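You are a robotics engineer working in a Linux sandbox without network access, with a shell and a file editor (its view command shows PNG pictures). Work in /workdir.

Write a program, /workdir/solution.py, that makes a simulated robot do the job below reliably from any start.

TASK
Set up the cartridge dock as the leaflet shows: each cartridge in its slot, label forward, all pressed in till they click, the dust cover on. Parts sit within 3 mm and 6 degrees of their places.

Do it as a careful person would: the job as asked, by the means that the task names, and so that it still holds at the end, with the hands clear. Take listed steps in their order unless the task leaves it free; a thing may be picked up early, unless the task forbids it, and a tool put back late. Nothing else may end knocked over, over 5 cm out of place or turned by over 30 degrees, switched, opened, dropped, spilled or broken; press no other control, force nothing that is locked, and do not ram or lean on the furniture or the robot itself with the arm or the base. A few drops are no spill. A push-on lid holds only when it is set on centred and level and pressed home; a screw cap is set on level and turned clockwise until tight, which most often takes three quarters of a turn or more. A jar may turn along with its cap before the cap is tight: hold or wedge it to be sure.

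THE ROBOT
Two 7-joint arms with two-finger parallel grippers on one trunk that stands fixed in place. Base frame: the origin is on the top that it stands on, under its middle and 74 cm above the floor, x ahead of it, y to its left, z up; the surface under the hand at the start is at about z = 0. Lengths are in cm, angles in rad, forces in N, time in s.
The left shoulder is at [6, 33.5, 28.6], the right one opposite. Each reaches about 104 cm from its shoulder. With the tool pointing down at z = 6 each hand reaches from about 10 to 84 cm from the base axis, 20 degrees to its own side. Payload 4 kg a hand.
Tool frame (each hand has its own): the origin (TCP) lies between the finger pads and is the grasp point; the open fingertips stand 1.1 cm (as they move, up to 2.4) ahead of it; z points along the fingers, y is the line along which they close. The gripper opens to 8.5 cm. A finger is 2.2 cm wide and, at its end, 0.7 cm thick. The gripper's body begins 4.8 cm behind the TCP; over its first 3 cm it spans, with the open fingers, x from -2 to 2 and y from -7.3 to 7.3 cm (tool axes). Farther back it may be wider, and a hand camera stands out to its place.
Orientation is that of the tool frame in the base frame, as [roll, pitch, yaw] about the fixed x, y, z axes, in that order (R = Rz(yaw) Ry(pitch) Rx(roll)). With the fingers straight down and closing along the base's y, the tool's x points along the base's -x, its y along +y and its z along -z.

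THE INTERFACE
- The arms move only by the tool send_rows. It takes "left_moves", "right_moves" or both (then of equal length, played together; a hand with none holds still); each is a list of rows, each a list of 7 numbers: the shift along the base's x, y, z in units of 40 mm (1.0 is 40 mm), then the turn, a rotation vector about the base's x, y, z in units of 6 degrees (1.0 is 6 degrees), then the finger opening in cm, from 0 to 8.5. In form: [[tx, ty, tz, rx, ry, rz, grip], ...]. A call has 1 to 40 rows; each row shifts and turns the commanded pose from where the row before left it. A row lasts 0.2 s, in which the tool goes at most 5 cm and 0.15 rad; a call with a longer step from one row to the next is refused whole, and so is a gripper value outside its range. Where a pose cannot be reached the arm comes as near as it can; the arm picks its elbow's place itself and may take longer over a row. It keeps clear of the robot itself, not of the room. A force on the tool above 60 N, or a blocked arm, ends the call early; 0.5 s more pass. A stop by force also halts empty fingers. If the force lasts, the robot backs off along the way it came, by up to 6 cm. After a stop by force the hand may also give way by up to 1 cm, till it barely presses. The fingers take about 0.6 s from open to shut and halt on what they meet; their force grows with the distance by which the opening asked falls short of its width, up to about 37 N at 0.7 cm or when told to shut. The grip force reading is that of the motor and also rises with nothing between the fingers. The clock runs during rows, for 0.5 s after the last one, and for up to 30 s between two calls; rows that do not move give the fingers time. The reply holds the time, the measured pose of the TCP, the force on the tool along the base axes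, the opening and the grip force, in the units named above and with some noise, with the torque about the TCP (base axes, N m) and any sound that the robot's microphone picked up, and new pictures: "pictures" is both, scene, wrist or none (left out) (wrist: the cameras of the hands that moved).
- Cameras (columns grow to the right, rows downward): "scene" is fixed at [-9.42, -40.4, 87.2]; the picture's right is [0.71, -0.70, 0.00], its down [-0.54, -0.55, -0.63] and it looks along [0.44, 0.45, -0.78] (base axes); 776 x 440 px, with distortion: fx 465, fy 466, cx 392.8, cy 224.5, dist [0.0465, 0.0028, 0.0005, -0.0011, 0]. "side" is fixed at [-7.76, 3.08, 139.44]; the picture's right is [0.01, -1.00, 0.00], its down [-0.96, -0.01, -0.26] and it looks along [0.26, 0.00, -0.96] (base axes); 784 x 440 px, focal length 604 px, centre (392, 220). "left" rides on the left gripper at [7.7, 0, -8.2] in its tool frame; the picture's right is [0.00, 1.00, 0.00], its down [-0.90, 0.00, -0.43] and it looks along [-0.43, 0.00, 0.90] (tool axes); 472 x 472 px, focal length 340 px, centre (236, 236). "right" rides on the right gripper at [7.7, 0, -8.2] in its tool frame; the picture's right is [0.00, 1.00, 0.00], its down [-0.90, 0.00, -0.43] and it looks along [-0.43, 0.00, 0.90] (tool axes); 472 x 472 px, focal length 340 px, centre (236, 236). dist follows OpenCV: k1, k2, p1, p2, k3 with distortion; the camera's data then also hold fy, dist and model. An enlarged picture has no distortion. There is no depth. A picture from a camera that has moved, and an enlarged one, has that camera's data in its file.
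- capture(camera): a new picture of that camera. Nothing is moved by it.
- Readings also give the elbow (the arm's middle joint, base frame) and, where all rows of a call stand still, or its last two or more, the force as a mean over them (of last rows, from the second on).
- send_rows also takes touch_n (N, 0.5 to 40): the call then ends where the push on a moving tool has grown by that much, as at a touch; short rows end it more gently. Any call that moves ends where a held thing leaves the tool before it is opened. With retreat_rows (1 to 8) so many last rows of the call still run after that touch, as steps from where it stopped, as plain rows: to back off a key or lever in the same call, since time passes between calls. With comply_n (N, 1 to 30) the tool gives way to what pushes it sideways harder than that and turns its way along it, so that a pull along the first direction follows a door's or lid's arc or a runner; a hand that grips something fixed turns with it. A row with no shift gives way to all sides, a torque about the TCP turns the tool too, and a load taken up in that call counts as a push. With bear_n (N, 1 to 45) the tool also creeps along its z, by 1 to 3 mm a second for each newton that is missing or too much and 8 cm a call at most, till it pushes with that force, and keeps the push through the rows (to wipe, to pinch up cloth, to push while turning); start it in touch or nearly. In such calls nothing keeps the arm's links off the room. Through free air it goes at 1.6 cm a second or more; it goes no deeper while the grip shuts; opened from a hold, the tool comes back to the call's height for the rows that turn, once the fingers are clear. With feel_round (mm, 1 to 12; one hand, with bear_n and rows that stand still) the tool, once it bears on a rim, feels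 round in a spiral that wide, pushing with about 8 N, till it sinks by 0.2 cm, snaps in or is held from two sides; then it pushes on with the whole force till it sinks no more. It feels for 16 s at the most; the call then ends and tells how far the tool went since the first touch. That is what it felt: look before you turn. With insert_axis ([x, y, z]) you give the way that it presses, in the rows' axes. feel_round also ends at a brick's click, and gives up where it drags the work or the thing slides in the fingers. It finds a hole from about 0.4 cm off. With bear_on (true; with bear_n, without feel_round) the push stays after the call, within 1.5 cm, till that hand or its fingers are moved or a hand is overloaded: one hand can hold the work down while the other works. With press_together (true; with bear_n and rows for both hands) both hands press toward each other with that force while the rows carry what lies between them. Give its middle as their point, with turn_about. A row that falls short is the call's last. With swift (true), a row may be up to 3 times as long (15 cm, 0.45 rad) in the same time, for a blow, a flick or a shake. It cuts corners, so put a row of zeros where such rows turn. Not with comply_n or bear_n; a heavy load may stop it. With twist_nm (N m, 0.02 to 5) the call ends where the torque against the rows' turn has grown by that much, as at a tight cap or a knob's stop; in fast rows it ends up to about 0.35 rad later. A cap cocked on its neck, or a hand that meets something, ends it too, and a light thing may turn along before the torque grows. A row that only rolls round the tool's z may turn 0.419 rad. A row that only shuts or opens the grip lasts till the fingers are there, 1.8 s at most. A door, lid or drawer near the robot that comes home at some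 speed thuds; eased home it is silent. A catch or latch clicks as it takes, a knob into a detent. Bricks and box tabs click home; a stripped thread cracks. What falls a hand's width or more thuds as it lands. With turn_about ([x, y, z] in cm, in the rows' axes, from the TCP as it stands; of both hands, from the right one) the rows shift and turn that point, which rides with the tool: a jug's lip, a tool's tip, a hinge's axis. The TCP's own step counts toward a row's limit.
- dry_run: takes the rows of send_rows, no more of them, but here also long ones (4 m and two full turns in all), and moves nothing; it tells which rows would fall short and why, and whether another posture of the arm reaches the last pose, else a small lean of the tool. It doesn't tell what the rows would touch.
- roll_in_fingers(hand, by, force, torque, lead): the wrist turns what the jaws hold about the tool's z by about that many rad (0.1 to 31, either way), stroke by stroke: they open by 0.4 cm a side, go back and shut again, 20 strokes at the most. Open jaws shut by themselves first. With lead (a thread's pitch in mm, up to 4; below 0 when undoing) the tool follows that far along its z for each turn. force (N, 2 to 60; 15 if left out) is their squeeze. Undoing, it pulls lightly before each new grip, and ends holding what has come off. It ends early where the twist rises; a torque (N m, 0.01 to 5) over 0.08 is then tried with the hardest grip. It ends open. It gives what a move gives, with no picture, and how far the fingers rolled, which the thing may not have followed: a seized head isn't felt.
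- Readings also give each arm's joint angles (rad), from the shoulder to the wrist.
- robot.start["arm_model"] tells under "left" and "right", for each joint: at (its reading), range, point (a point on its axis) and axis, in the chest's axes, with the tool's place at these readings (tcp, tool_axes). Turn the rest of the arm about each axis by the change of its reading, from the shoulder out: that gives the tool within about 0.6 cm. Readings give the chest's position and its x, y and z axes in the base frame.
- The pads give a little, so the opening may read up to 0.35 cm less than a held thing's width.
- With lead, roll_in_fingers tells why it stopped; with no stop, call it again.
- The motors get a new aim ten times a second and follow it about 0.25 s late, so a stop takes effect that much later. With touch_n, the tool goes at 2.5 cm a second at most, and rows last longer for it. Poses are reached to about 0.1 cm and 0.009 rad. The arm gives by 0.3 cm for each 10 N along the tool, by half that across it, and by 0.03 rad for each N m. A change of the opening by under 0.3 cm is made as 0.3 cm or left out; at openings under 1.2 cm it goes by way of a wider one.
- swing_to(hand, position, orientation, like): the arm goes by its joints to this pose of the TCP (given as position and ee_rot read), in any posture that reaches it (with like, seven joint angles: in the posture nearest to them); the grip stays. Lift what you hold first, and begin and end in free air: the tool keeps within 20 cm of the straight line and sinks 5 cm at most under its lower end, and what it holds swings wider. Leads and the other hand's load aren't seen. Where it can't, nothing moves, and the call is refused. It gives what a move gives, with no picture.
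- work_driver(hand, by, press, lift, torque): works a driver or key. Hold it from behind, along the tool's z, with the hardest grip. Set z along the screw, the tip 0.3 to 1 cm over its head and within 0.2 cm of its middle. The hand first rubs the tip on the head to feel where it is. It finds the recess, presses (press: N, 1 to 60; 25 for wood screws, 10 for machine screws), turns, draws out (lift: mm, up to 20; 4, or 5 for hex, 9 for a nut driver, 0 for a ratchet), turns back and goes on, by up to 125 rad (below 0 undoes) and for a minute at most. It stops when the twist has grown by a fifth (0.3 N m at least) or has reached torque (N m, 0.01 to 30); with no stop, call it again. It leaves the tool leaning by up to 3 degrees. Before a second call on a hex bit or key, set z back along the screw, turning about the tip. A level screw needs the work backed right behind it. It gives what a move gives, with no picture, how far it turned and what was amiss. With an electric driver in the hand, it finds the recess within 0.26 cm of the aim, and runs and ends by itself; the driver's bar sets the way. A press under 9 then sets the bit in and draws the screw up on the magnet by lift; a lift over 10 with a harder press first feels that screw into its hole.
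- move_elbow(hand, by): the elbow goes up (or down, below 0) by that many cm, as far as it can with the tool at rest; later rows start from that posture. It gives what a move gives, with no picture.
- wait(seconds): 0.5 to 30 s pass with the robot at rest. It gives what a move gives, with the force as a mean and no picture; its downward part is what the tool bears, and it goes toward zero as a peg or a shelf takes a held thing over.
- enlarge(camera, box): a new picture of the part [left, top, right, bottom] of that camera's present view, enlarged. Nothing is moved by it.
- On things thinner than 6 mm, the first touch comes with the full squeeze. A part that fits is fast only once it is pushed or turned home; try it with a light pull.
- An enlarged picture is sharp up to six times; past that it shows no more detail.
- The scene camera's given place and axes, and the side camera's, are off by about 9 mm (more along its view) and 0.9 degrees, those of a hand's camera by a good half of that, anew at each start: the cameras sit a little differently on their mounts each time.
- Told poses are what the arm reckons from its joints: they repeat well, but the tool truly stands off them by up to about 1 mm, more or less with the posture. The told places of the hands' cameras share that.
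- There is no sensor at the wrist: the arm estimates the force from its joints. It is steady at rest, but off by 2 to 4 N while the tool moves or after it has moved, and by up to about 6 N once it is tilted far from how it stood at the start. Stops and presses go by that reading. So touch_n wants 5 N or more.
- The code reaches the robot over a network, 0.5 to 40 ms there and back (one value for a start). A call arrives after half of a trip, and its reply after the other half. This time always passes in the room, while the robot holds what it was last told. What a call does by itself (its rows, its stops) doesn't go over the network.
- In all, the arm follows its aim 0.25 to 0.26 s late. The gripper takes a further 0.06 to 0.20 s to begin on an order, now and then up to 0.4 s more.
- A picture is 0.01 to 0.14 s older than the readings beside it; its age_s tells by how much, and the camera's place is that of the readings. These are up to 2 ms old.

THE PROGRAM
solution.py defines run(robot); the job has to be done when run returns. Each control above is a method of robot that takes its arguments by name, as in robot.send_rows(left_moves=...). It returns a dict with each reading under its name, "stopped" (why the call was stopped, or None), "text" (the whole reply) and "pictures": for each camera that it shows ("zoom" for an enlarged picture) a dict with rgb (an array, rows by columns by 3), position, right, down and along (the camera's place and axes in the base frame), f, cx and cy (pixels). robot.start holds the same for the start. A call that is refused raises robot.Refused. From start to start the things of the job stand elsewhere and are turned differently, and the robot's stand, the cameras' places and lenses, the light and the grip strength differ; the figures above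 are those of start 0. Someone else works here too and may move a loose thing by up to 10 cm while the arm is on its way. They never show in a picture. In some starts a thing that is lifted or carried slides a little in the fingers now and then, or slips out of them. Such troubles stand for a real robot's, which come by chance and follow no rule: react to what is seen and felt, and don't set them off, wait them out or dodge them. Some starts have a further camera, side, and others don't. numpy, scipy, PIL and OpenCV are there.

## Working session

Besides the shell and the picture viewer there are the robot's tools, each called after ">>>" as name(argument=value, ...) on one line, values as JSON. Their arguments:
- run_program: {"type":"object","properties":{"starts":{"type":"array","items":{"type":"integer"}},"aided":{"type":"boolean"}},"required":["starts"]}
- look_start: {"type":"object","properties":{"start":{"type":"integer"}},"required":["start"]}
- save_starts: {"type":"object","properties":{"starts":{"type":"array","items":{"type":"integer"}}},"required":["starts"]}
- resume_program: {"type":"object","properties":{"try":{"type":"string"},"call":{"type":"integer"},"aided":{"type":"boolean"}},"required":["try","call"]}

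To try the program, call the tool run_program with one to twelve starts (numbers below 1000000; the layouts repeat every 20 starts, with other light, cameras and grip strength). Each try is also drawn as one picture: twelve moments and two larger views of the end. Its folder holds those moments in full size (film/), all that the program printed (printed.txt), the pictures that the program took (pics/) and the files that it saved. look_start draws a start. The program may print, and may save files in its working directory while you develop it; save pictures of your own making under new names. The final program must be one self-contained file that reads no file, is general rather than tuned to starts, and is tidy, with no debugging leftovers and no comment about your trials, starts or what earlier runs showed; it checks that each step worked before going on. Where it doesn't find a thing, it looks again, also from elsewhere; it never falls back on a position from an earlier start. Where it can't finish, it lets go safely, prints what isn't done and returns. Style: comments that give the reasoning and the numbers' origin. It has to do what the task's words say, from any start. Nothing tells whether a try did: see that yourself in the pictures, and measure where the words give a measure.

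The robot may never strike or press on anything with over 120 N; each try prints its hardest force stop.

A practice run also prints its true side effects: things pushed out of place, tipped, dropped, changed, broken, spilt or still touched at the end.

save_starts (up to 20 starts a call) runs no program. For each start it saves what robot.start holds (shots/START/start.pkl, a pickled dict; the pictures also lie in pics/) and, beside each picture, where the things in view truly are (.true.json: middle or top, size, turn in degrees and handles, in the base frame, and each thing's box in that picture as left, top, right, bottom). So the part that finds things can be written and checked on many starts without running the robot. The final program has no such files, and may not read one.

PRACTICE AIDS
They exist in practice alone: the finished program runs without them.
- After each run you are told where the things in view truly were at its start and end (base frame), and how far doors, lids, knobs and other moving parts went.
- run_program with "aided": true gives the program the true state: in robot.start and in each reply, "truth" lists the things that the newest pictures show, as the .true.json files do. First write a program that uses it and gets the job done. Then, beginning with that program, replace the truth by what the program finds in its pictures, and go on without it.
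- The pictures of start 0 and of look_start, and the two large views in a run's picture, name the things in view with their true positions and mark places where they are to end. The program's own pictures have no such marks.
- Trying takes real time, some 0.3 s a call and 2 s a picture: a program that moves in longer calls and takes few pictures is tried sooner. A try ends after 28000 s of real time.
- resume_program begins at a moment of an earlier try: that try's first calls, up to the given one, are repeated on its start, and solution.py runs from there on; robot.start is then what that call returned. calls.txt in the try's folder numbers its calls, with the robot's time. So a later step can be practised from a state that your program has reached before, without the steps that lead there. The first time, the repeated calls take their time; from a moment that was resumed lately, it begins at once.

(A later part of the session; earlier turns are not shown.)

```bash
cd /workdir; cat > lib0.py <<'EOF'
import numpy as np, cv2, pickle
from scipy.spatial.transform import Rotation as Rot
def Rm(rpy): return Rot.from_euler('xyz',rpy).as_matrix()
def rot(axis,deg): 
    a=np.array(axis,float); return Rot.from_rotvec(a/np.linalg.norm(a)*np.radians(deg)).as_matrix()
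DOWN=np.diag([-1.,1.,-1.])
class Rig:
    def __init__(s,robot):
        s.r=robot; s.last=robot.start
        s.p={h:np.array(robot.start[h+'_position'],float) for h in('left','right')}
        s.R={h:Rm(robot.start[h+'_ee_rot']) for h in('left','right')}
        s.g={h:8.5 for h in('left','right')}
        s.n=0
    def rows(s,h,p,R,g,step=4.0,ang=0.14):
        d=np.array(p,float)-s.p[h]; rv=Rot.from_matrix(R@s.R[h].T).as_rotvec()
        n=max(1,int(np.ceil(max(np.linalg.norm(d)/step,np.linalg.norm(rv)/ang))))
        return [[*(d/n/4),*(np.degrees(rv)/n/6),g] for _ in range(n)]
    def go(s,h,p,R=None,g=None,step=4.0,**k):
        R=s.R[h] if R is None else R; g=s.g[h] if g is None else g
        rows=s.rows(h,p,R,g,step)
        while rows:
            o=s.r.send_rows(**{h+'_moves':[[float(x) for x in r] for r in rows[:40]]},**k); rows=rows[40:]
            if o['stopped']: break
        s.p[h]=np.array(p,float); s.R[h]=R; s.g[h]=g; s.last=o
        e=np.array(o[h+'_position'])-s.p[h]
        print(h,'to',np.round(p,2),'err',np.round(e,2),'F',o[h+'_contact_force'],'q',o[h+'_joint angles'],o['stopped'])
        if o['stopped'] or np.linalg.norm(e)>0.5:
            print(o['text']); s.p[h]=np.array(o[h+'_position']); s.R[h]=Rm(o[h+'_ee_rot'])
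        return o
    def save(s,name,pic):
        cv2.imwrite(name+'.png',pic['rgb'][:,:,::-1]); pickle.dump(pic,open(name+'.pkl','wb'))
def campose(target,dist,along,right):
    # tool pose so that wrist camera looks at target
    along=np.array(along,float); along/=np.linalg.norm(along); right=np.array(right,float); right-=along*(right@along); right/=np.linalg.norm(right)
    down=np.cross(along,right)
    C=np.array([[0,1,0],[-0.903,0,-0.43],[-0.43,0,0.903]]).T
    R=np.array([right,down,along]).T@C.T
    R=Rot.from_matrix(R).as_matrix()
    return np.array(target)-dist*along-R@np.array([7.7,0,-8.2]),R
EOF
cat lib0.py > solution.py; cat >> solution.py <<'EOF'
def run(robot):
    g=Rig(robot)
    p,R=campose([57,8,13],36,[0.7,0,-0.7],[0,1,0]); print(p)
    g.go('left',p,R)
    o=robot.capture(camera='left'); print(o['text']); g.save('leaf',o['pictures']['left'])
    for i,b in enumerate([[30,60,250,280],[230,60,450,280],[30,200,250,420],[230,200,450,420]]):
        o=robot.enlarge(camera='left',box=b); g.save(f'leaf{i}',o['pictures']['zoom']); print({k:v if k!='rgb' else v.shape for k,v in o['pictures']['zoom'].items()})
    print(o['text'])
    p,R=campose([36,8,4],26,[0.2,0,-1],[0,1,0]); print(p)
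    g.go('left',p,R)
    o=robot.capture(camera='left'); g.save('dock',o['pictures']['left'])
    for i,b in enumerate([[30,120,250,340],[230,120,450,340]]):
        o=robot.enlarge(camera='left',box=b); g.save(f'dock{i}',o['pictures']['zoom'])
    for nm,t in dict(stick=[22,8,3],green=[28.4,23.4,2],cover=[39.8,39.5,4],blue=[12.3,18.7,1]).items():
        p,R=campose(t,26,[0.43,0,-0.9],[0,1,0]); print(p)
        if nm=='blue': p,R=campose(t,26,[0,0,-0.9],[0,1,0]); print(p)
        g.go('left',p,R)
        o=robot.capture(camera='left'); g.save(nm,o['pictures']['left'])
        o=robot.enlarge(camera='left',box=[156,156,316,316] if nm!='cover' else [86,86,386,386]); g.save(nm+'z',o['pictures']['zoom'])
    p,R=campose([20,-30.5,1],26,[0.2,0,-0.9],[0,1,0]); print(p)
    g.go('right',p,R)
    o=robot.enlarge(camera='right',box=[186,186,286,286]); g.save('knobz',o['pictures']['zoom'])
EOF
```

```text
(no output)
```

>>> run_program(starts=[0], aided=true)

```text
start 0: the program ran to its end; ended at 13 s after 24 calls; force stops 0; side effects: none; picture: runs/002_start0/film.png
truly, at the start (base frame, cm): dust cover middle [39.8, 39.5, 4.3], turned -153.0 degrees; purple design cartridge middle [23.7, 35.4, 1.7], turned 174.0 degrees; yellow design cartridge middle [34.9, -14.0, 1.7], turned -32.0 degrees; green design cartridge middle [28.4, 23.4, 1.7], turned 159.0 degrees; red design cartridge middle [25.2, -20.5, 1.7], turned 2.0 degrees; blue design cartridge middle [12.3, 18.7, 0.8], turned 128.0 degrees; orange design cartridge middle [17.3, -1.6, 1.7], turned 158.0 degrees; link stick middle [22.0, 8.0, 3.2], turned -90.0 degrees; selector knob middle [20.1, -30.5, 0.9], turned -14.0 degrees; dock leaflet middle [60.1, 8.3, 13.3], turned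 -90.0 degrees; cartridge dock middle [36.0, 8.0, 3.2], turned -90.0 degrees; blue project board middle [32.5, 8.0, 1.0], turned -90.0 degrees
truly, at the end (base frame, cm): dust cover middle [39.8, 39.5, 4.3], turned -153.0 degrees; purple design cartridge middle [23.7, 35.4, 1.7], turned 174.0 degrees; yellow design cartridge middle [34.9, -14.0, 1.7], turned -32.0 degrees; green design cartridge middle [28.4, 23.4, 1.7], turned 159.0 degrees; red design cartridge middle [25.2, -20.5, 1.7], turned 2.0 degrees; blue design cartridge middle [12.3, 18.7, 0.8], turned 128.0 degrees; orange design cartridge middle [17.3, -1.6, 1.7], turned 158.0 degrees; link stick middle [22.0, 8.0, 3.2], turned -90.0 degrees; selector knob middle [20.1, -30.5, 0.9], turned -14.0 degrees; blue project board middle [32.5, 8.0, 1.0], turned -90.0 degrees; cartridge dock middle [36.0, 8.0, 3.2], turned -90.0 degrees
[41.54301025  8.         33.30289242]
left to [41.54  8.   33.3 ] err [-0.   -0.04 -0.02] F [-1.2, 0.2, -1.8] q [0.234, 0.166, -0.641, 1.688, 0.396, 1.119, 2.149] None
taken
{'position': array([31.56,  7.84, 38.47]), 'right': array([ 0.0026,  1.    , -0.0021]), 'down': array([ 7.068e-01, -3.000e-04,  7.074e-01]), 'along': array([ 0.7074, -0.0034, -0.7068]), 'f': 729.8, 'cx': 442.0, 'cy': 377.6, 'age_s': 0.091, 'rgb': (472, 472, 3)}
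{'position': array([31.56,  7.84, 38.47]), 'right': array([ 0.0028,  1.    , -0.0021]), 'down': array([ 7.069e-01, -5.000e-04,  7.073e-01]), 'along': array([ 0.7073, -0.0035, -0.7069]), 'f': 729.8, 'cx': 12.9, 'cy': 377.6, 'age_s': 0.088, 'rgb': (472, 472, 3)}
{'position': array([31.56,  7.84, 38.47]), 'right': array([ 0.0029,  1.    , -0.0022]), 'down': array([ 7.070e-01, -5.000e-04,  7.072e-01]), 'along': array([ 0.7072, -0.0036, -0.707 ]), 'f': 729.8, 'cx': 442.0, 'cy': 77.2, 'age_s': 0.085, 'rgb': (472, 472, 3)}
{'position': array([31.56,  7.83, 38.47]), 'right': array([ 0.0031,  1.    , -0.0024]), 'down': array([ 7.071e-01, -5.000e-04,  7.071e-01]), 'along': array([ 0.7071, -0.0039, -0.7071]), 'f': 729.8, 'cx': 12.9, 'cy': 77.2, 'age_s': 0.091, 'rgb': (472, 472, 3)}
2.15 times; it has an f, cx and cy of its own
[36.36218689  8.         19.6612161 ]
left to [36.36  8.   19.66] err [-0.02 -0.03 -0.02] F [-3.8, 3.5, -1.0] q [0.154, 0.552, -0.653, 1.651, 0.164, 1.225, 2.313] None
[18.50197849  8.         18.26986296]
left to [18.5   8.   18.27] err [-0.01  0.01 -0.04] F [-0.9, 0.9, -1.8] q [0.422, 0.18, -0.771, 2.178, 0.171, 0.841, 1.838] None
[24.90197849 23.4        17.26986296]
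left to [24.9  23.4  17.27] err [-0.03  0.02 -0.02] F [-2.4, 1.8, -0.5] q [-0.065, -0.01, -0.517, 2.374, -0.007, 0.773, 2.691] None
[36.30197849 39.5        19.26986296]
left to [36.3  39.5  19.27] err [ 0.03  0.06 -0.05] F [-2.3, 1.4, -1.4] q [-0.972, 0.269, -0.906, 2.079, 0.267, 0.909, 3.06] None
[ 8.80197849 18.7        16.26986296]
[15.72657064 18.7        16.28605518]
left to [15.73 18.7  16.29] err [0.   0.   0.01] F [-1.9, 3.1, -1.1] q [-0.3, 0.422, -1.096, 2.283, 0.07, 0.977, 2.274] None
[ 20.02896297 -30.5         16.6653768 ]
right to [ 20.03 -30.5   16.67] err [-0.06  0.    0.03] F [3.1, -0.7, -0.1] q [-1.19, 0.271, -1.494, 2.391, 0.243, 0.962, 2.653] None
```

```bash
cd /workdir; ls runs/002_start0 runs/002_start0/*/; cat runs/002_start0/calls.txt | head -30; cat > mont.py <<'EOF'
import sys,cv2,numpy as np
out=sys.argv[1]; nc=int(sys.argv[2]); sc=float(sys.argv[3])
ims=[cv2.imread(f) for f in sys.argv[4:]]
h,w=ims[0].shape[:2]; h=int(h*sc); w=int(w*sc)
ims=[cv2.resize(i,(w,h),interpolation=cv2.INTER_CUBIC if sc>1 else cv2.INTER_AREA) for i in ims]
while len(ims)%nc: ims.append(ims[0]*0)
cv2.imwrite(out,np.vstack([np.hstack(ims[j:j+nc]) for j in range(0,len(ims),nc)]))
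EOF
D=runs/002_start0; find $D -name 'leaf0.png'
```

```text
runs/002_start0:
blue.pkl
blue.png
bluez.pkl
bluez.png
calls.txt
cover.pkl
cover.png
coverz.pkl
coverz.png
dock.pkl
dock.png
dock0.pkl
dock0.png
dock1.pkl
dock1.png
film
film.png
green.pkl
green.png
greenz.pkl
greenz.png
knobz.pkl
knobz.png
leaf.pkl
leaf.png
leaf0.pkl
leaf0.png
leaf1.pkl
leaf1.png
leaf2.pkl
leaf2.png
leaf3.pkl
leaf3.png
pics
printed.txt
solution.py
stick.pkl
stick.png
stickz.pkl
stickz.png

runs/002_start0/film/:
00_0s.png
01_0s.png
02_6s.png
03_6s.png
04_6s.png
05_6s.png
06_13s.png
07_13s.png
08_13s.png
09_13s.png
10_13s.png
11_13s.png

runs/002_start0/pics/:
000_left.json
000_left.png
000_right.json
000_right.png
000_scene.json
000_scene.png
000_side.json
000_side.png
002_left.json
002_left.png
003_zoom.json
003_zoom.png
004_zoom.json
004_zoom.png
005_zoom.json
005_zoom.png
006_zoom.json
006_zoom.png
008_left.json
008_left.png
009_zoom.json
009_zoom.png
010_zoom.json
010_zoom.png
012_left.json
012_left.png
013_zoom.json
013_zoom.png
016_left.json
016_left.png
017_zoom.json
017_zoom.png
019_left.json
019_left.png
020_zoom.json
020_zoom.png
022_left.json
022_left.png
023_zoom.json
023_zoom.png
026_zoom.json
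026_zoom.png
1 1.2 s send_rows
2 1.2 s capture
3 1.2 s enlarge
4 1.2 s enlarge
5 1.3 s enlarge
6 1.3 s enlarge
7 2.8 s send_rows
8 2.9 s capture
9 2.9 s enlarge
10 2.9 s enlarge
11 4.6 s send_rows
12 4.6 s capture
13 4.7 s enlarge
14 6.3 s send_rows
15 6.4 s capture
16 6.4 s enlarge
17 8.9 s send_rows
18 8.9 s capture
19 8.9 s enlarge
20 11.2 s send_rows
21 11.2 s capture
22 11.3 s enlarge
23 13.4 s send_rows
24 13.4 s enlarge
runs/002_start0/leaf0.png
```

```bash
cd /workdir; D=runs/002_start0; python3 mont.py tmp/a.png 2 1.6 $D/leaf3.png $D/leaf2.png $D/leaf1.png $D/leaf0.png; python3 -c "
import cv2
a=cv2.imread('tmp/a.png');h=a.shape[0]//2
import numpy as np
t=[a[:h,:h],a[:h,h:],a[h:,:h],a[h:,h:]]
t=[x[::-1,::-1] for x in t]
cv2.imwrite('tmp/a.png',np.vstack([np.hstack(t[:2]),np.hstack(t[2:])]))"; python3 mont.py tmp/b.png 4 1 $D/{leaf,dock,dock0,dock1,stick,stickz,green,greenz,cover,coverz,bluez,knobz}.png
```

```text
(no output)
```

View /workdir/tmp/a.png

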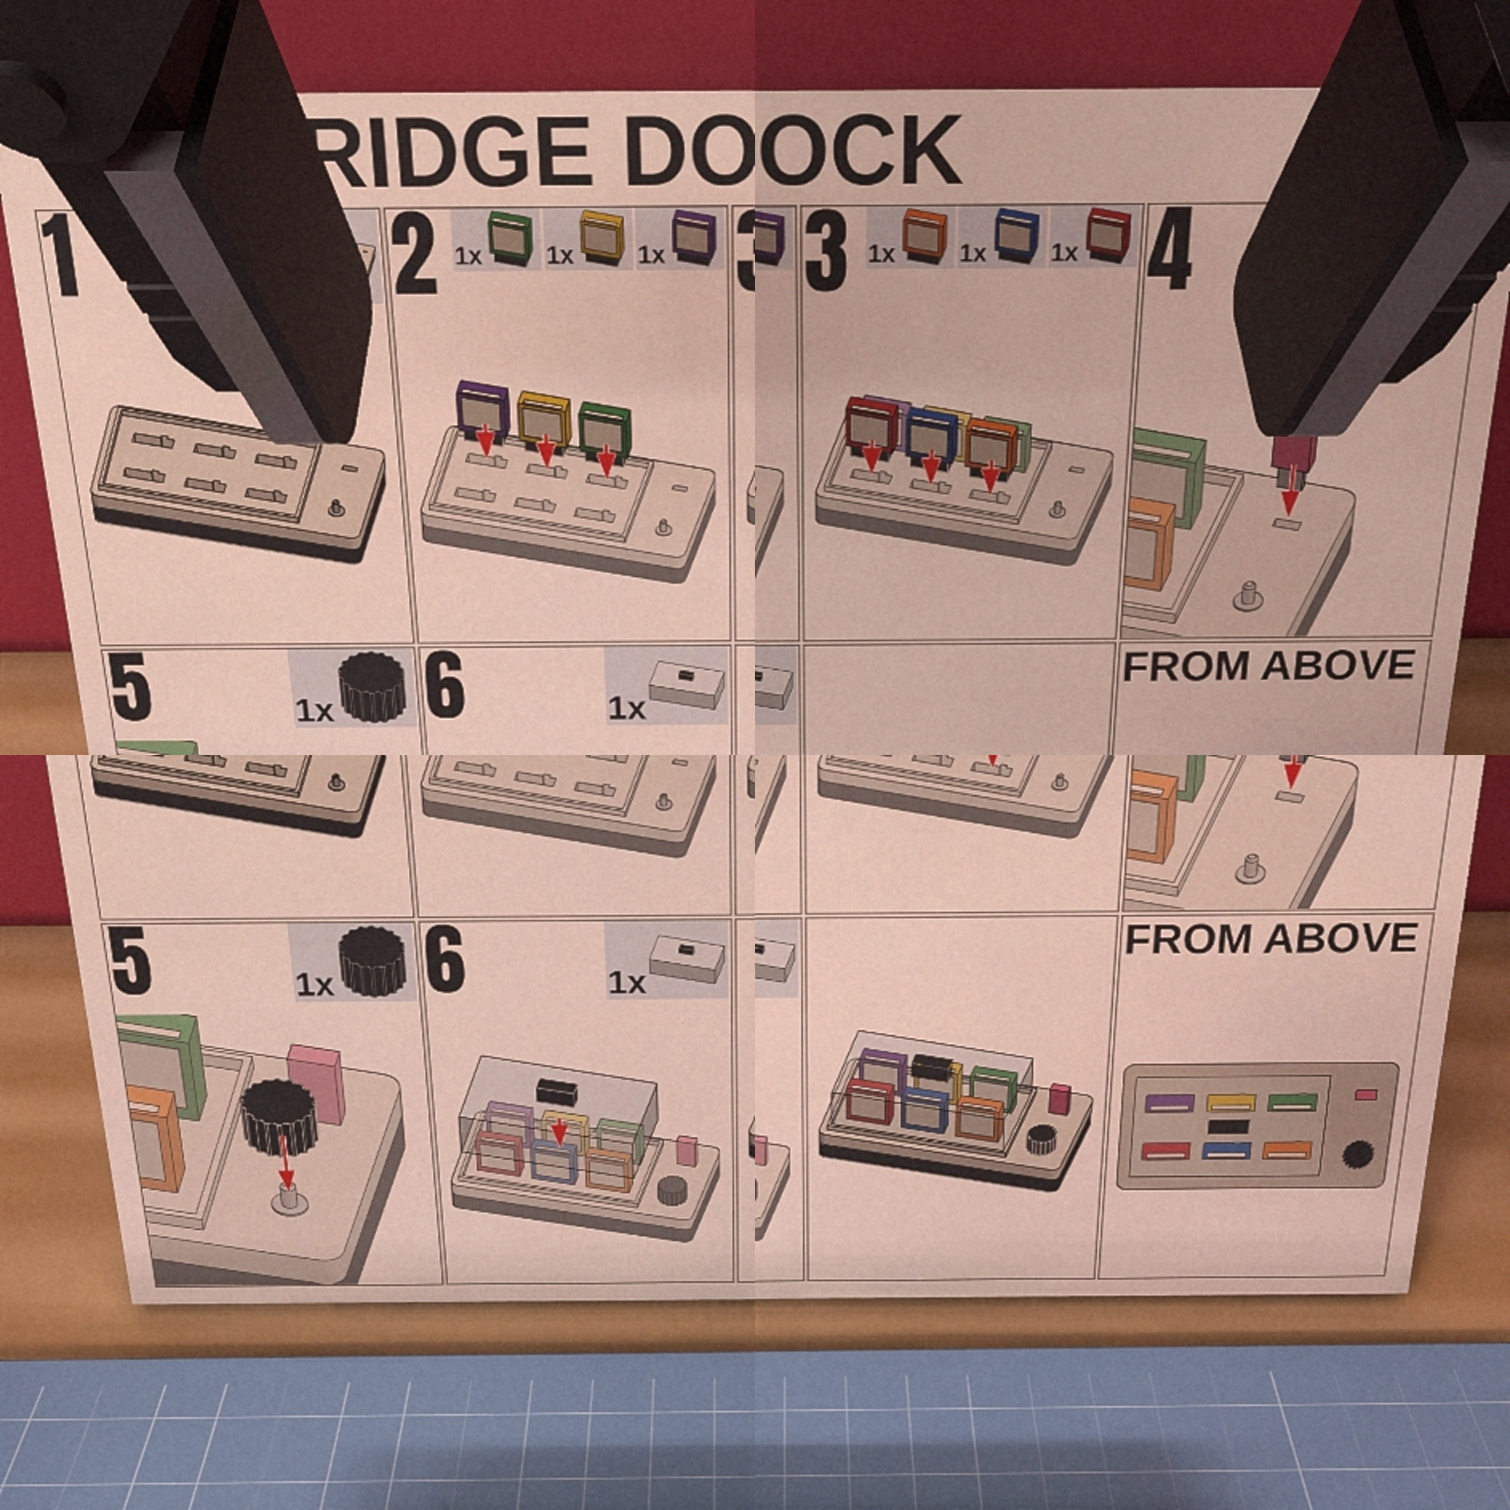

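View /workdir/tmp/b.png

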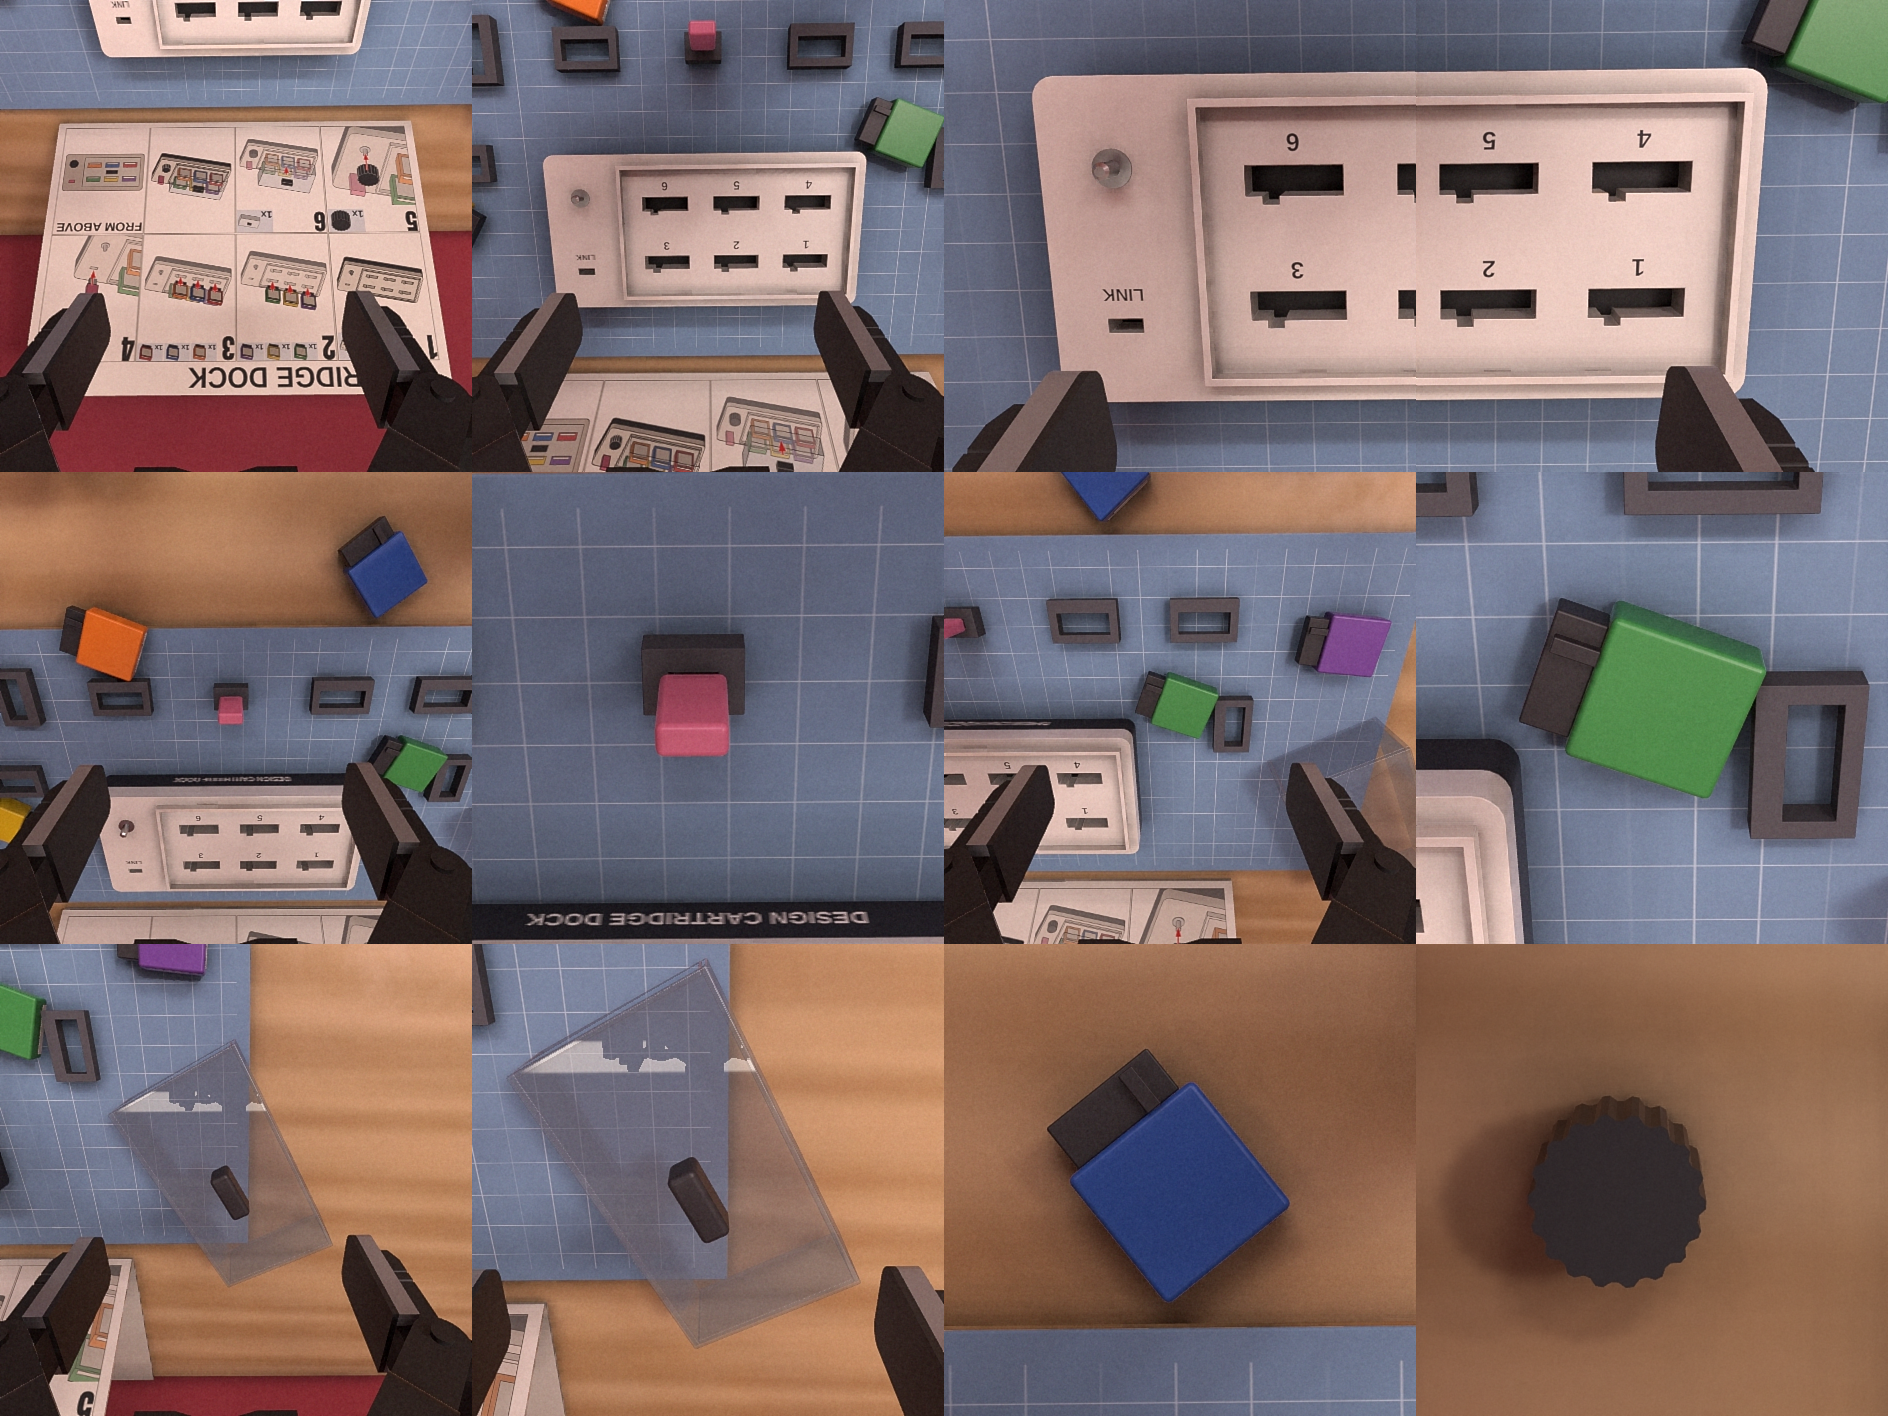

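```bash
cd /workdir; python3 -c "
import pickle,json,cv2,numpy as np
out=[]
for s in range(20):
    d=pickle.load(open(f'shots/{s}/start.pkl','rb'))
    print(s,[(c,p['rgb'].shape[:2],p['f'],p['cx'],p['cy'],'dist' in p) for c,p in d['pictures'].items()][1:3], d['left_ee_rot'], d['right_ee_rot'])
    T={}
    for c in d['pictures']:
        for t in json.load(open(f'shots/{s}/pics/000_{c}.true.json'))['things']: T[t['name']]=t
    L=T['dock leaflet']['centre']
    row=[]
    for c in ['left','right','side']:
        p=d['pictures'][c]
        u,v=np.meshgrid(np.linspace(0,1,150),np.linspace(0,1,100))
        y=L[1]-8-u*14; h=(1-v)*9+2
        P=np.stack([L[0]-9.6+h*0.45,y,h*0.89],-1)-p['position']
        z=P@p['along']; mx=(P@p['right']/z*p['f']+p['cx']).astype('f4'); my=(P@p['down']/z*p['f']+p['cy']).astype('f4')
        row.append(cv2.remap(p['rgb'][:,:,::-1],mx,my,cv2.INTER_CUBIC))
    out.append(np.hstack(row))
cv2.imwrite('tmp/a.png',np.vstack([np.hstack(out[i:i+4]) for i in range(0,20,4)]))
"
```

```text
0 [('right', (472, 472), 340.2, 236.0, 236.0, False), ('left', (472, 472), 340.2, 236.0, 236.0, False)] [3.141, 0.0, -3.14] [3.14, 0.0, 3.141]
1 [('right', (472, 472), 340.2, 236.0, 236.0, False), ('left', (472, 472), 340.2, 236.0, 236.0, False)] [3.141, 0.0, -3.14] [3.141, 0.002, -3.142]
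2 [('right', (472, 472), 340.2, 236.0, 236.0, False), ('left', (472, 472), 340.2, 236.0, 236.0, False)] [3.14, 0.002, -3.141] [3.141, 0.0, -3.14]
3 [('right', (472, 472), 340.2, 236.0, 236.0, False), ('left', (472, 472), 340.2, 236.0, 236.0, False)] [3.141, 0.0, -3.141] [3.141, -0.002, 3.142]
4 [('right', (472, 472), 340.2, 236.0, 236.0, False), ('left', (472, 472), 340.2, 236.0, 236.0, False)] [3.141, 0.0, 3.141] [-3.14, 0.001, -3.14]
5 [('right', (472, 472), 340.2, 236.0, 236.0, False), ('left', (472, 472), 340.2, 236.0, 236.0, False)] [-3.141, 0.002, -3.142] [-3.14, 0.002, 3.141]
6 [('right', (472, 472), 340.2, 236.0, 236.0, False), ('left', (472, 472), 340.2, 236.0, 236.0, False)] [-3.141, 0.001, -3.14] [3.142, 0.0, -3.141]
7 [('right', (472, 472), 340.2, 236.0, 236.0, False), ('left', (472, 472), 340.2, 236.0, 236.0, False)] [3.141, 0.0, -3.14] [3.14, 0.002, 3.142]
8 [('right', (472, 472), 340.2, 236.0, 236.0, False), ('left', (472, 472), 340.2, 236.0, 236.0, False)] [-3.141, 0.004, -3.138] [3.14, 0.0, -3.14]
9 [('right', (472, 472), 340.2, 236.0, 236.0, False), ('left', (472, 472), 340.2, 236.0, 236.0, False)] [-3.141, 0.0, 3.142] [3.14, 0.0, 3.14]
10 [('right', (472, 472), 340.2, 236.0, 236.0, False), ('left', (472, 472), 340.2, 236.0, 236.0, False)] [-3.142, 0.0, -3.14] [3.141, 0.0, -3.141]
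11 [('right', (472, 472), 340.2, 236.0, 236.0, False), ('left', (472, 472), 340.2, 236.0, 236.0, False)] [-3.141, 0.0, -3.142] [3.142, 0.003, 3.141]
12 [('right', (472, 472), 340.2, 236.0, 236.0, False), ('left', (472, 472), 340.2, 236.0, 236.0, False)] [3.142, 0.0, 3.141] [3.138, 0.0, 3.14]
13 [('right', (472, 472), 340.2, 236.0, 236.0, False), ('left', (472, 472), 340.2, 236.0, 236.0, False)] [-3.142, 0.0, 3.141] [3.14, 0.002, -3.141]
14 [('right', (472, 472), 340.2, 236.0, 236.0, False), ('left', (472, 472), 340.2, 236.0, 236.0, False)] [3.141, 0.0, -3.141] [-3.141, 0.0, -3.141]
15 [('right', (472, 472), 340.2, 236.0, 236.0, False), ('left', (472, 472), 340.2, 236.0, 236.0, False)] [3.141, 0.0, 3.142] [-3.138, 0.002, -3.138]
16 [('right', (472, 472), 340.2, 236.0, 236.0, False), ('left', (472, 472), 340.2, 236.0, 236.0, False)] [3.142, 0.0, 3.141] [3.142, 0.002, 3.141]
17 [('right', (472, 472), 340.2, 236.0, 236.0, False), ('left', (472, 472), 340.2, 236.0, 236.0, False)] [-3.141, 0.0, -3.142] [-3.142, 0.002, 3.14]
18 [('right', (472, 472), 340.2, 236.0, 236.0, False), ('left', (472, 472), 340.2, 236.0, 236.0, False)] [-3.141, 0.002, 3.141] [3.14, 0.0, -3.142]
19 [('right', (472, 472), 340.2, 236.0, 236.0, False), ('left', (472, 472), 340.2, 236.0, 236.0, False)] [-3.14, 0.002, -3.14] [3.141, 0.002, 3.142]
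```

View /workdir/tmp/a.png

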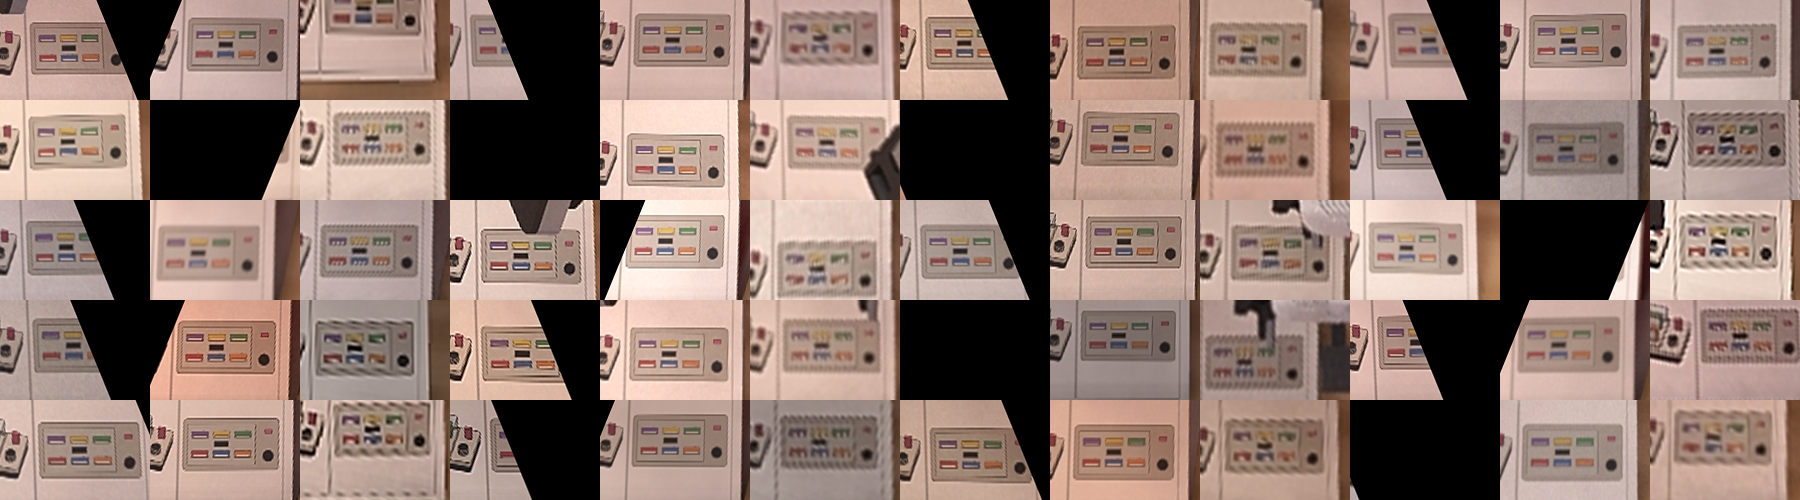

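```bash
cd /workdir; cat >> lib0.py <<'EOF'
def proj(p,X):
    X=np.asarray(X,float)-p['position']; z=X@p['along']
    return np.stack([X@p['right']/z*p['f']+p['cx'],X@p['down']/z*p['f']+p['cy']],-1)
def snap(g,h,name,target=None,half=None):
    if target is None:
        o=g.r.capture(camera=h); p=dict(o['pictures'][h])
    else:
        R=Rm(g.last[h+'_ee_rot']); C=R@np.array([[0,1,0],[-0.903,0,-0.43],[-0.43,0,0.903]]).T
        X=C.T@(np.array(target)-np.array(g.last[h+'_position'])-R@np.array([7.7,0,-8.2]))
        u=X[:2]/X[2]*340+236; r=half/X[2]*340; u=np.clip(u,r,472-r)
        o=g.r.enlarge(camera=h,box=[int(u[0]-r),int(u[1]-r),int(u[0]-r)+int(2*r),int(u[1]-r)+int(2*r)]); p=dict(o['pictures']['zoom'])
    p['tp']=g.last[h+'_position']; p['tr']=g.last[h+'_ee_rot']; p['hand']=h; p['q']=g.last[h+'_joint angles']
    g.save(name,p); return p
def settle(g): g.last=g.r.wait(seconds=0.8)
EOF
cat lib0.py > solution.py; cat >> solution.py <<'EOF'
def run(robot):
    g=Rig(robot)
    for h in('left','right'):
        for i,(yaw,tilt) in enumerate([(0,0),(0,-25),(70,0),(70,-20),(-70,0),(-70,-20),(0,15)]):
            R=rot([0,0,1],yaw)@rot([0,1,0],tilt)@DOWN
            al=R@np.array([-0.43,0,0.903]); 
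            if tilt==0: R=rot([0,0,1],yaw)@rot([0,1,0],20)@DOWN
            elif tilt<0: R=rot([0,0,1],yaw)@rot([0,1,0],-5)@DOWN
            else: R=rot([0,0,1],yaw)@rot([0,1,0],40)@DOWN
            al=R@np.array([-0.43,0,0.903]); dn=R@np.array([-0.903,0,-0.43])
            p=np.array([36,8,4.])-24*al+3*dn-R@np.array([7.7,0,-8.2])
            g.go(h,p,R); settle(g); snap(g,h,f'cal_{h}{i}')
            snap(g,h,f'calA_{h}{i}',[36,1,4],5.5)
            if h=='left': snap(g,h,f'calB_{h}{i}',[36,14,4],6)
            if h=='right' and i in(0,1,3,5):
                snap(g,h,f'shaft{i}',[33.5,-1.3,4.5],2.0); snap(g,h,f'link{i}',[39,-1.3,4],2.0)
        if h=='left': g.go(h,[35,30,30],DOWN)
    g.go('right',[25,-20,20],DOWN)
    g.go('right',[20.1,-30.5,8],DOWN,g=5)
    g.go('right',[20.1,-30.5,2.9],DOWN,g=5,step=2)
    o=g.go('right',[20.1,-30.5,2.9],DOWN,g=0); print(o['text']); settle(g); snap(g,'right','knobheld')
    g.go('right',[20.1,-30.5,15],DOWN)
    R=rot([1,0,0],90)@DOWN@rot([0,0,1],0)
    g.go('right',[33,-8,28],R)
    p,R=campose([33,-6,28],20,[0,-1,-0.1],[1,0,0]); print(p)
    g.go('left',p,R); settle(g); snap(g,'left','under'); snap(g,'left','underz',[33,-6,28],2.5)
    g.go('right',[33,-8,28],rot([0,0,1],25)@rot([1,0,0],90)@DOWN);settle(g); snap(g,'left','underz2',[32.2,-6,28],2.5)
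EOF
```

```text
(no output)
```

>>> run_program(starts=[0])

```text
start 0: the program ran to its end; ended at 73 s after 87 calls; force stops 0; side effects: none; picture: runs/003_start0/film.png
truly, at the start (base frame, cm): dust cover middle [39.8, 39.5, 4.3], turned -153.0 degrees; purple design cartridge middle [23.7, 35.4, 1.7], turned 174.0 degrees; yellow design cartridge middle [34.9, -14.0, 1.7], turned -32.0 degrees; green design cartridge middle [28.4, 23.4, 1.7], turned 159.0 degrees; red design cartridge middle [25.2, -20.5, 1.7], turned 2.0 degrees; blue design cartridge middle [12.3, 18.7, 0.8], turned 128.0 degrees; orange design cartridge middle [17.3, -1.6, 1.7], turned 158.0 degrees; link stick middle [22.0, 8.0, 3.2], turned -90.0 degrees; selector knob middle [20.1, -30.5, 0.9], turned -14.0 degrees; dock leaflet middle [60.1, 8.3, 13.3], turned -90.0 degrees; cartridge dock middle [36.0, 8.0, 3.2], turned -90.0 degrees; blue project board middle [32.5, 8.0, 1.0], turned -90.0 degrees
truly, at the end (base frame, cm): dust cover middle [39.8, 39.5, 4.3], turned -153.0 degrees; purple design cartridge middle [23.7, 35.4, 1.7], turned 174.0 degrees; yellow design cartridge middle [34.9, -14.0, 1.7], turned -32.0 degrees; green design cartridge middle [28.4, 23.4, 1.7], turned 159.0 degrees; red design cartridge middle [25.2, -20.5, 1.7], turned 2.0 degrees; blue design cartridge middle [12.3, 18.7, 0.8], turned 128.0 degrees; orange design cartridge middle [17.3, -1.6, 1.7], turned 158.0 degrees; link stick middle [22.0, 8.0, 3.2], turned -90.0 degrees; selector knob middle [20.1, -30.5, 0.9], turned -14.0 degrees; cartridge dock middle [36.0, 8.0, 3.2], turned -90.0 degrees; blue project board middle [32.5, 8.0, 1.0], turned -90.0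 degrees; dock leaflet middle [60.1, 8.3, 13.3], turned -90.0 degrees
e commanded pose is now the measured one
time_s: 65.5
left_position: [35.01, 29.99, 29.97]
left_ee_rot: [3.139, -0.004, 3.14]
left_contact_force: [-2.2, 2.4, 1.3]
left_moment: [-0.32, -0.23, 0.04]
left_finger_gap: 8.53
left_grip_force: 0.0
left_joint angles: [-1.248, 0.07, -1.389, 1.873, 0.073, 1.26, 2.979]
left_elbow: [5.7, 35.5, 70.62]
right_position: [25.11, -21.76, 17.66]
right_ee_rot: [2.738, 0.003, 3.121]
right_contact_force: [0.3, 0.4, -1.3]
right_moment: [-0.06, 0.09, -0.04]
right_finger_gap: 0.0
right_grip_force: 26.4
right_joint angles: [-1.306, 0.618, -1.784, 2.461, 0.414, 0.658, 2.353]
right_elbow: [11.0, -56.41, 63.2]
right joints allow a turn about the tool's z of: [6.283, -2.269]
the right upper arm leant on something, up to 41 N
chest position: [-0.01, -0.0, 28.59]
chest axes: [[1.0, 0.0, 0.0], [0.0, 1.0, -0.0001], [0.0, 0.0001, 1.0]]
hardest press of base, trunk or arm so far: 84 N
stops so far: 2
stopped in row 5 (right hand): the arm was blocked (upper arm on something outside); the commanded pose is now the measured one
[33.          2.89901373 32.33356224]
left to [33.    2.9  32.33] err [ 0.03  0.04 -0.06] F [-1.2, 3.3, -2.2] q [-0.658, 1.332, -2.14, 2.21, 1.173, 0.84, 2.976] None
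right to [33 -8 28] err [ -7.65 -13.97 -10.38] F [-0.1, 0.4, -0.3] q [-1.302, 0.618, -1.777, 2.454, 0.419, 0.667, 2.356] stopped in row 2 (right hand): the arm was blocked (upper arm on something outside); the commanded pose is now the measured one
time_s: 71.3
left_position: [33.04, 2.98, 32.27]
left_ee_rot: [3.131, 1.023, 1.562]
left_contact_force: [-1.5, 3.5, -2.3]
left_moment: [-0.32, -0.1, 0.15]
left_finger_gap: 8.53
left_grip_force: 0.0
left_joint angles: [-0.66, 1.33, -2.14, 2.21, 1.173, 0.838, 2.972]
left_elbow: [37.29, 59.07, 39.21]
right_position: [25.35, -21.97, 17.62]
right_ee_rot: [2.745, 0.003, 3.122]
right_contact_force: [-0.1, 0.4, -0.3]
right_moment: [-0.13, -0.01, 0.02]
right_finger_gap: 0.0
right_grip_force: 26.2
right_joint angles: [-1.302, 0.618, -1.777, 2.454, 0.419, 0.667, 2.356]
right_elbow: [11.1, -56.4, 63.2]
right joints allow a turn about the tool's z of: [6.283, -2.094]
the right upper arm leant on something, up to 52 N
chest position: [-0.01, -0.0, 28.59]
chest axes: [[1.0, 0.0001, 0.0001], [-0.0001, 1.0, -0.0002], [-0.0001, 0.0002, 1.0]]
hardest press of base, trunk or arm so far: 84 N
stops so far: 3
stopped in row 2 (right hand): the arm was blocked (upper arm on something outside); the commanded pose is now the measured one
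```

```bash
cd /workdir; D=runs/003_start0; grep -E "^(left|right) to|stopped|leant|allow" $D/printed.txt | cut -c1-260; python3 mont.py tmp/b.png 4 1 $D/{shaft0,shaft1,shaft3,shaft5,link0,link1,link3,link5,knobheld,cal_left0,cal_left3,cal_right4}.png
```

```text
left to [41.13  8.   17.84] err [ 0.04 -0.01 -0.01] F [-1.8, 2.7, -2.3] q [0.157, 0.717, -0.604, 1.443, 0.168, 1.361, 2.395] None
left to [34.8   8.   18.71] err [0.02 0.02 0.03] F [-1.5, 1.0, -1.2] q [0.293, 0.335, -0.595, 1.951, 0.33, 0.873, 2.082] None
left to [37.76 12.82 17.84] err [ 0.07  0.01 -0.03] F [-1.8, 1.1, -0.7] q [-0.079, 0.379, -0.463, 1.974, -0.25, 0.838, 1.731] None
left to [35.59  6.87 18.71] err [ 0.15 -0.03 -0.  ] F [-1.0, 0.9, -1.3] q [0.654, 0.374, -0.164, 1.824, 0.162, 0.988, 1.019] None
left to [37.76  3.18 17.84] err [ 0.03 -0.16 -0.01] F [1.6, 3.0, -2.2] q [0.401, 0.824, -0.85, 1.386, 0.597, 1.562, 3.06] None
left to [35.59  9.13 18.71] err [ 0.08 -0.1   0.01] F [-0.6, 1.1, -1.0] q [-0.246, 0.688, -1.382, 1.944, 0.766, 1.084, 2.927] None
left to [45.56  8.   15.25] err [-1.51 -0.04  0.4 ] F [-2.2, 2.5, -1.6] q [0.079, 1.133, -0.899, 1.014, 0.314, 1.798, 2.321] stopped in row 11 (left hand): the arm was blocked (forearm on something outside); the commanded pose is now the measured one
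left joints allow a turn about the tool's z of: [1.047, -6.283]
the left forearm leant on something, up to 85 N
stopped in row 11 (left hand): the arm was blocked (forearm on something outside); the commanded pose is now the measured one
left to [35 30 30] err [0.02 0.03 0.01] F [-2.8, 1.9, 1.1] q [-1.253, 0.066, -1.391, 1.873, 0.07, 1.26, 2.985] None
right to [41.13  8.   17.84] err [ 0.05  0.09 -0.13] F [0.3, -1.0, -1.2] q [0.391, 1.012, -0.909, 1.009, 0.431, 1.567, 2.03] None
right to [34.8   8.   18.71] err [ 0.01 -0.05  0.01] F [1.9, -0.2, 0.5] q [0.504, 0.681, -0.841, 1.536, 0.625, 1.155, 1.66] None
right to [37.76 12.82 17.84] err [ 0.04 -0.03 -0.08] F [-1.0, -1.6, 1.5] q [0.75, 1.127, -0.951, 0.724, 0.789, 1.895, 3.037] None
right to [35.59  6.87 18.71] err [ 0.07 -0.07 -0.04] F [1.7, 0.6, 1.7] q [0.267, 0.815, -1.189, 1.585, 0.815, 1.208, 2.772] None
right to [37.76  3.18 17.84] err [ 0.06 -0.17 -0.1 ] F [1.0, 0.9, -1.2] q [0.14, 0.595, -0.749, 1.738, 0.099, 0.796, 1.091] None
right to [35.59  9.13 18.71] err [ 0.13 -0.13 -0.01] F [1.2, -1.0, 0.4] q [0.721, 0.672, -0.483, 1.379, 0.38, 1.23, 0.654] None
right to [45.56  8.   15.25] err [-0.1  -0.1   0.07] F [1.5, -1.8, -1.3] q [0.51, 1.328, -0.719, 0.332, 0.19, 2.047, 2.265] None
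right to [ 25 -20  20] err [-0.07 -0.05  0.06] F [1.3, 0.7, 0.2] q [-0.408, -0.054, -0.937, 2.274, -0.058, 0.881, 2.618] None
right to [ 20.1 -30.5   8. ] err [2.21 4.75 5.59] F [1.3, -0.1, 0.7] q [-0.712, 0.052, -1.122, 2.531, 0.08, 0.572, 2.637] None
right joints allow a turn about the tool's z of: [5.76, -2.094]
right to [ 20.1 -30.5   2.9] err [ 2.19  4.69 10.62] F [1.3, 0.0, 0.6] q [-0.88, 0.103, -1.323, 2.532, 0.178, 0.572, 2.52] None
right joints allow a turn about the tool's z of: [5.585, -2.094]
right to [ 20.1 -30.5   2.9] err [ 2.23  4.68 10.55] F [0.1, 0.3, -0.2] q [-0.913, 0.222, -1.463, 2.527, 0.389, 0.614, 2.255] None
right joints allow a turn about the tool's z of: [5.585, -1.92]
right joints allow a turn about the tool's z of: [5.585, -1.92]
right to [ 20.1 -30.5  15. ] err [ 1.96  3.97 -1.26] F [2.0, 0.2, -0.6] q [-1.033, 0.258, -1.583, 2.534, 0.438, 0.648, 2.215] None
right joints allow a turn about the tool's z of: [5.76, -1.92]
right to [33 -8 28] err [ -7.89 -13.76 -10.34] F [0.3, 0.4, -1.3] q [-1.306, 0.618, -1.784, 2.461, 0.414, 0.658, 2.353] stopped in row 5 (right hand): the arm was blocked (upper arm on something outside); the commanded pose is now the measured one
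right joints allow a turn about the tool's z of: [6.283, -2.269]
the right upper arm leant on something, up to 41 N
stopped in row 5 (right hand): the arm was blocked (upper arm on something outside); the commanded pose is now the measured one
left to [33.    2.9  32.33] err [ 0.03  0.04 -0.06] F [-1.2, 3.3, -2.2] q [-0.658, 1.332, -2.14, 2.21, 1.173, 0.84, 2.976] None
right to [33 -8 28] err [ -7.65 -13.97 -10.38] F [-0.1, 0.4, -0.3] q [-1.302, 0.618, -1.777, 2.454, 0.419, 0.667, 2.356] stopped in row 2 (right hand): the arm was blocked (upper arm on something outside); the commanded pose is now the measured one
right joints allow a turn about the tool's z of: [6.283, -2.094]
the right upper arm leant on something, up to 52 N
stopped in row 2 (right hand): the arm was blocked (upper arm on something outside); the commanded pose is now the measured one
```

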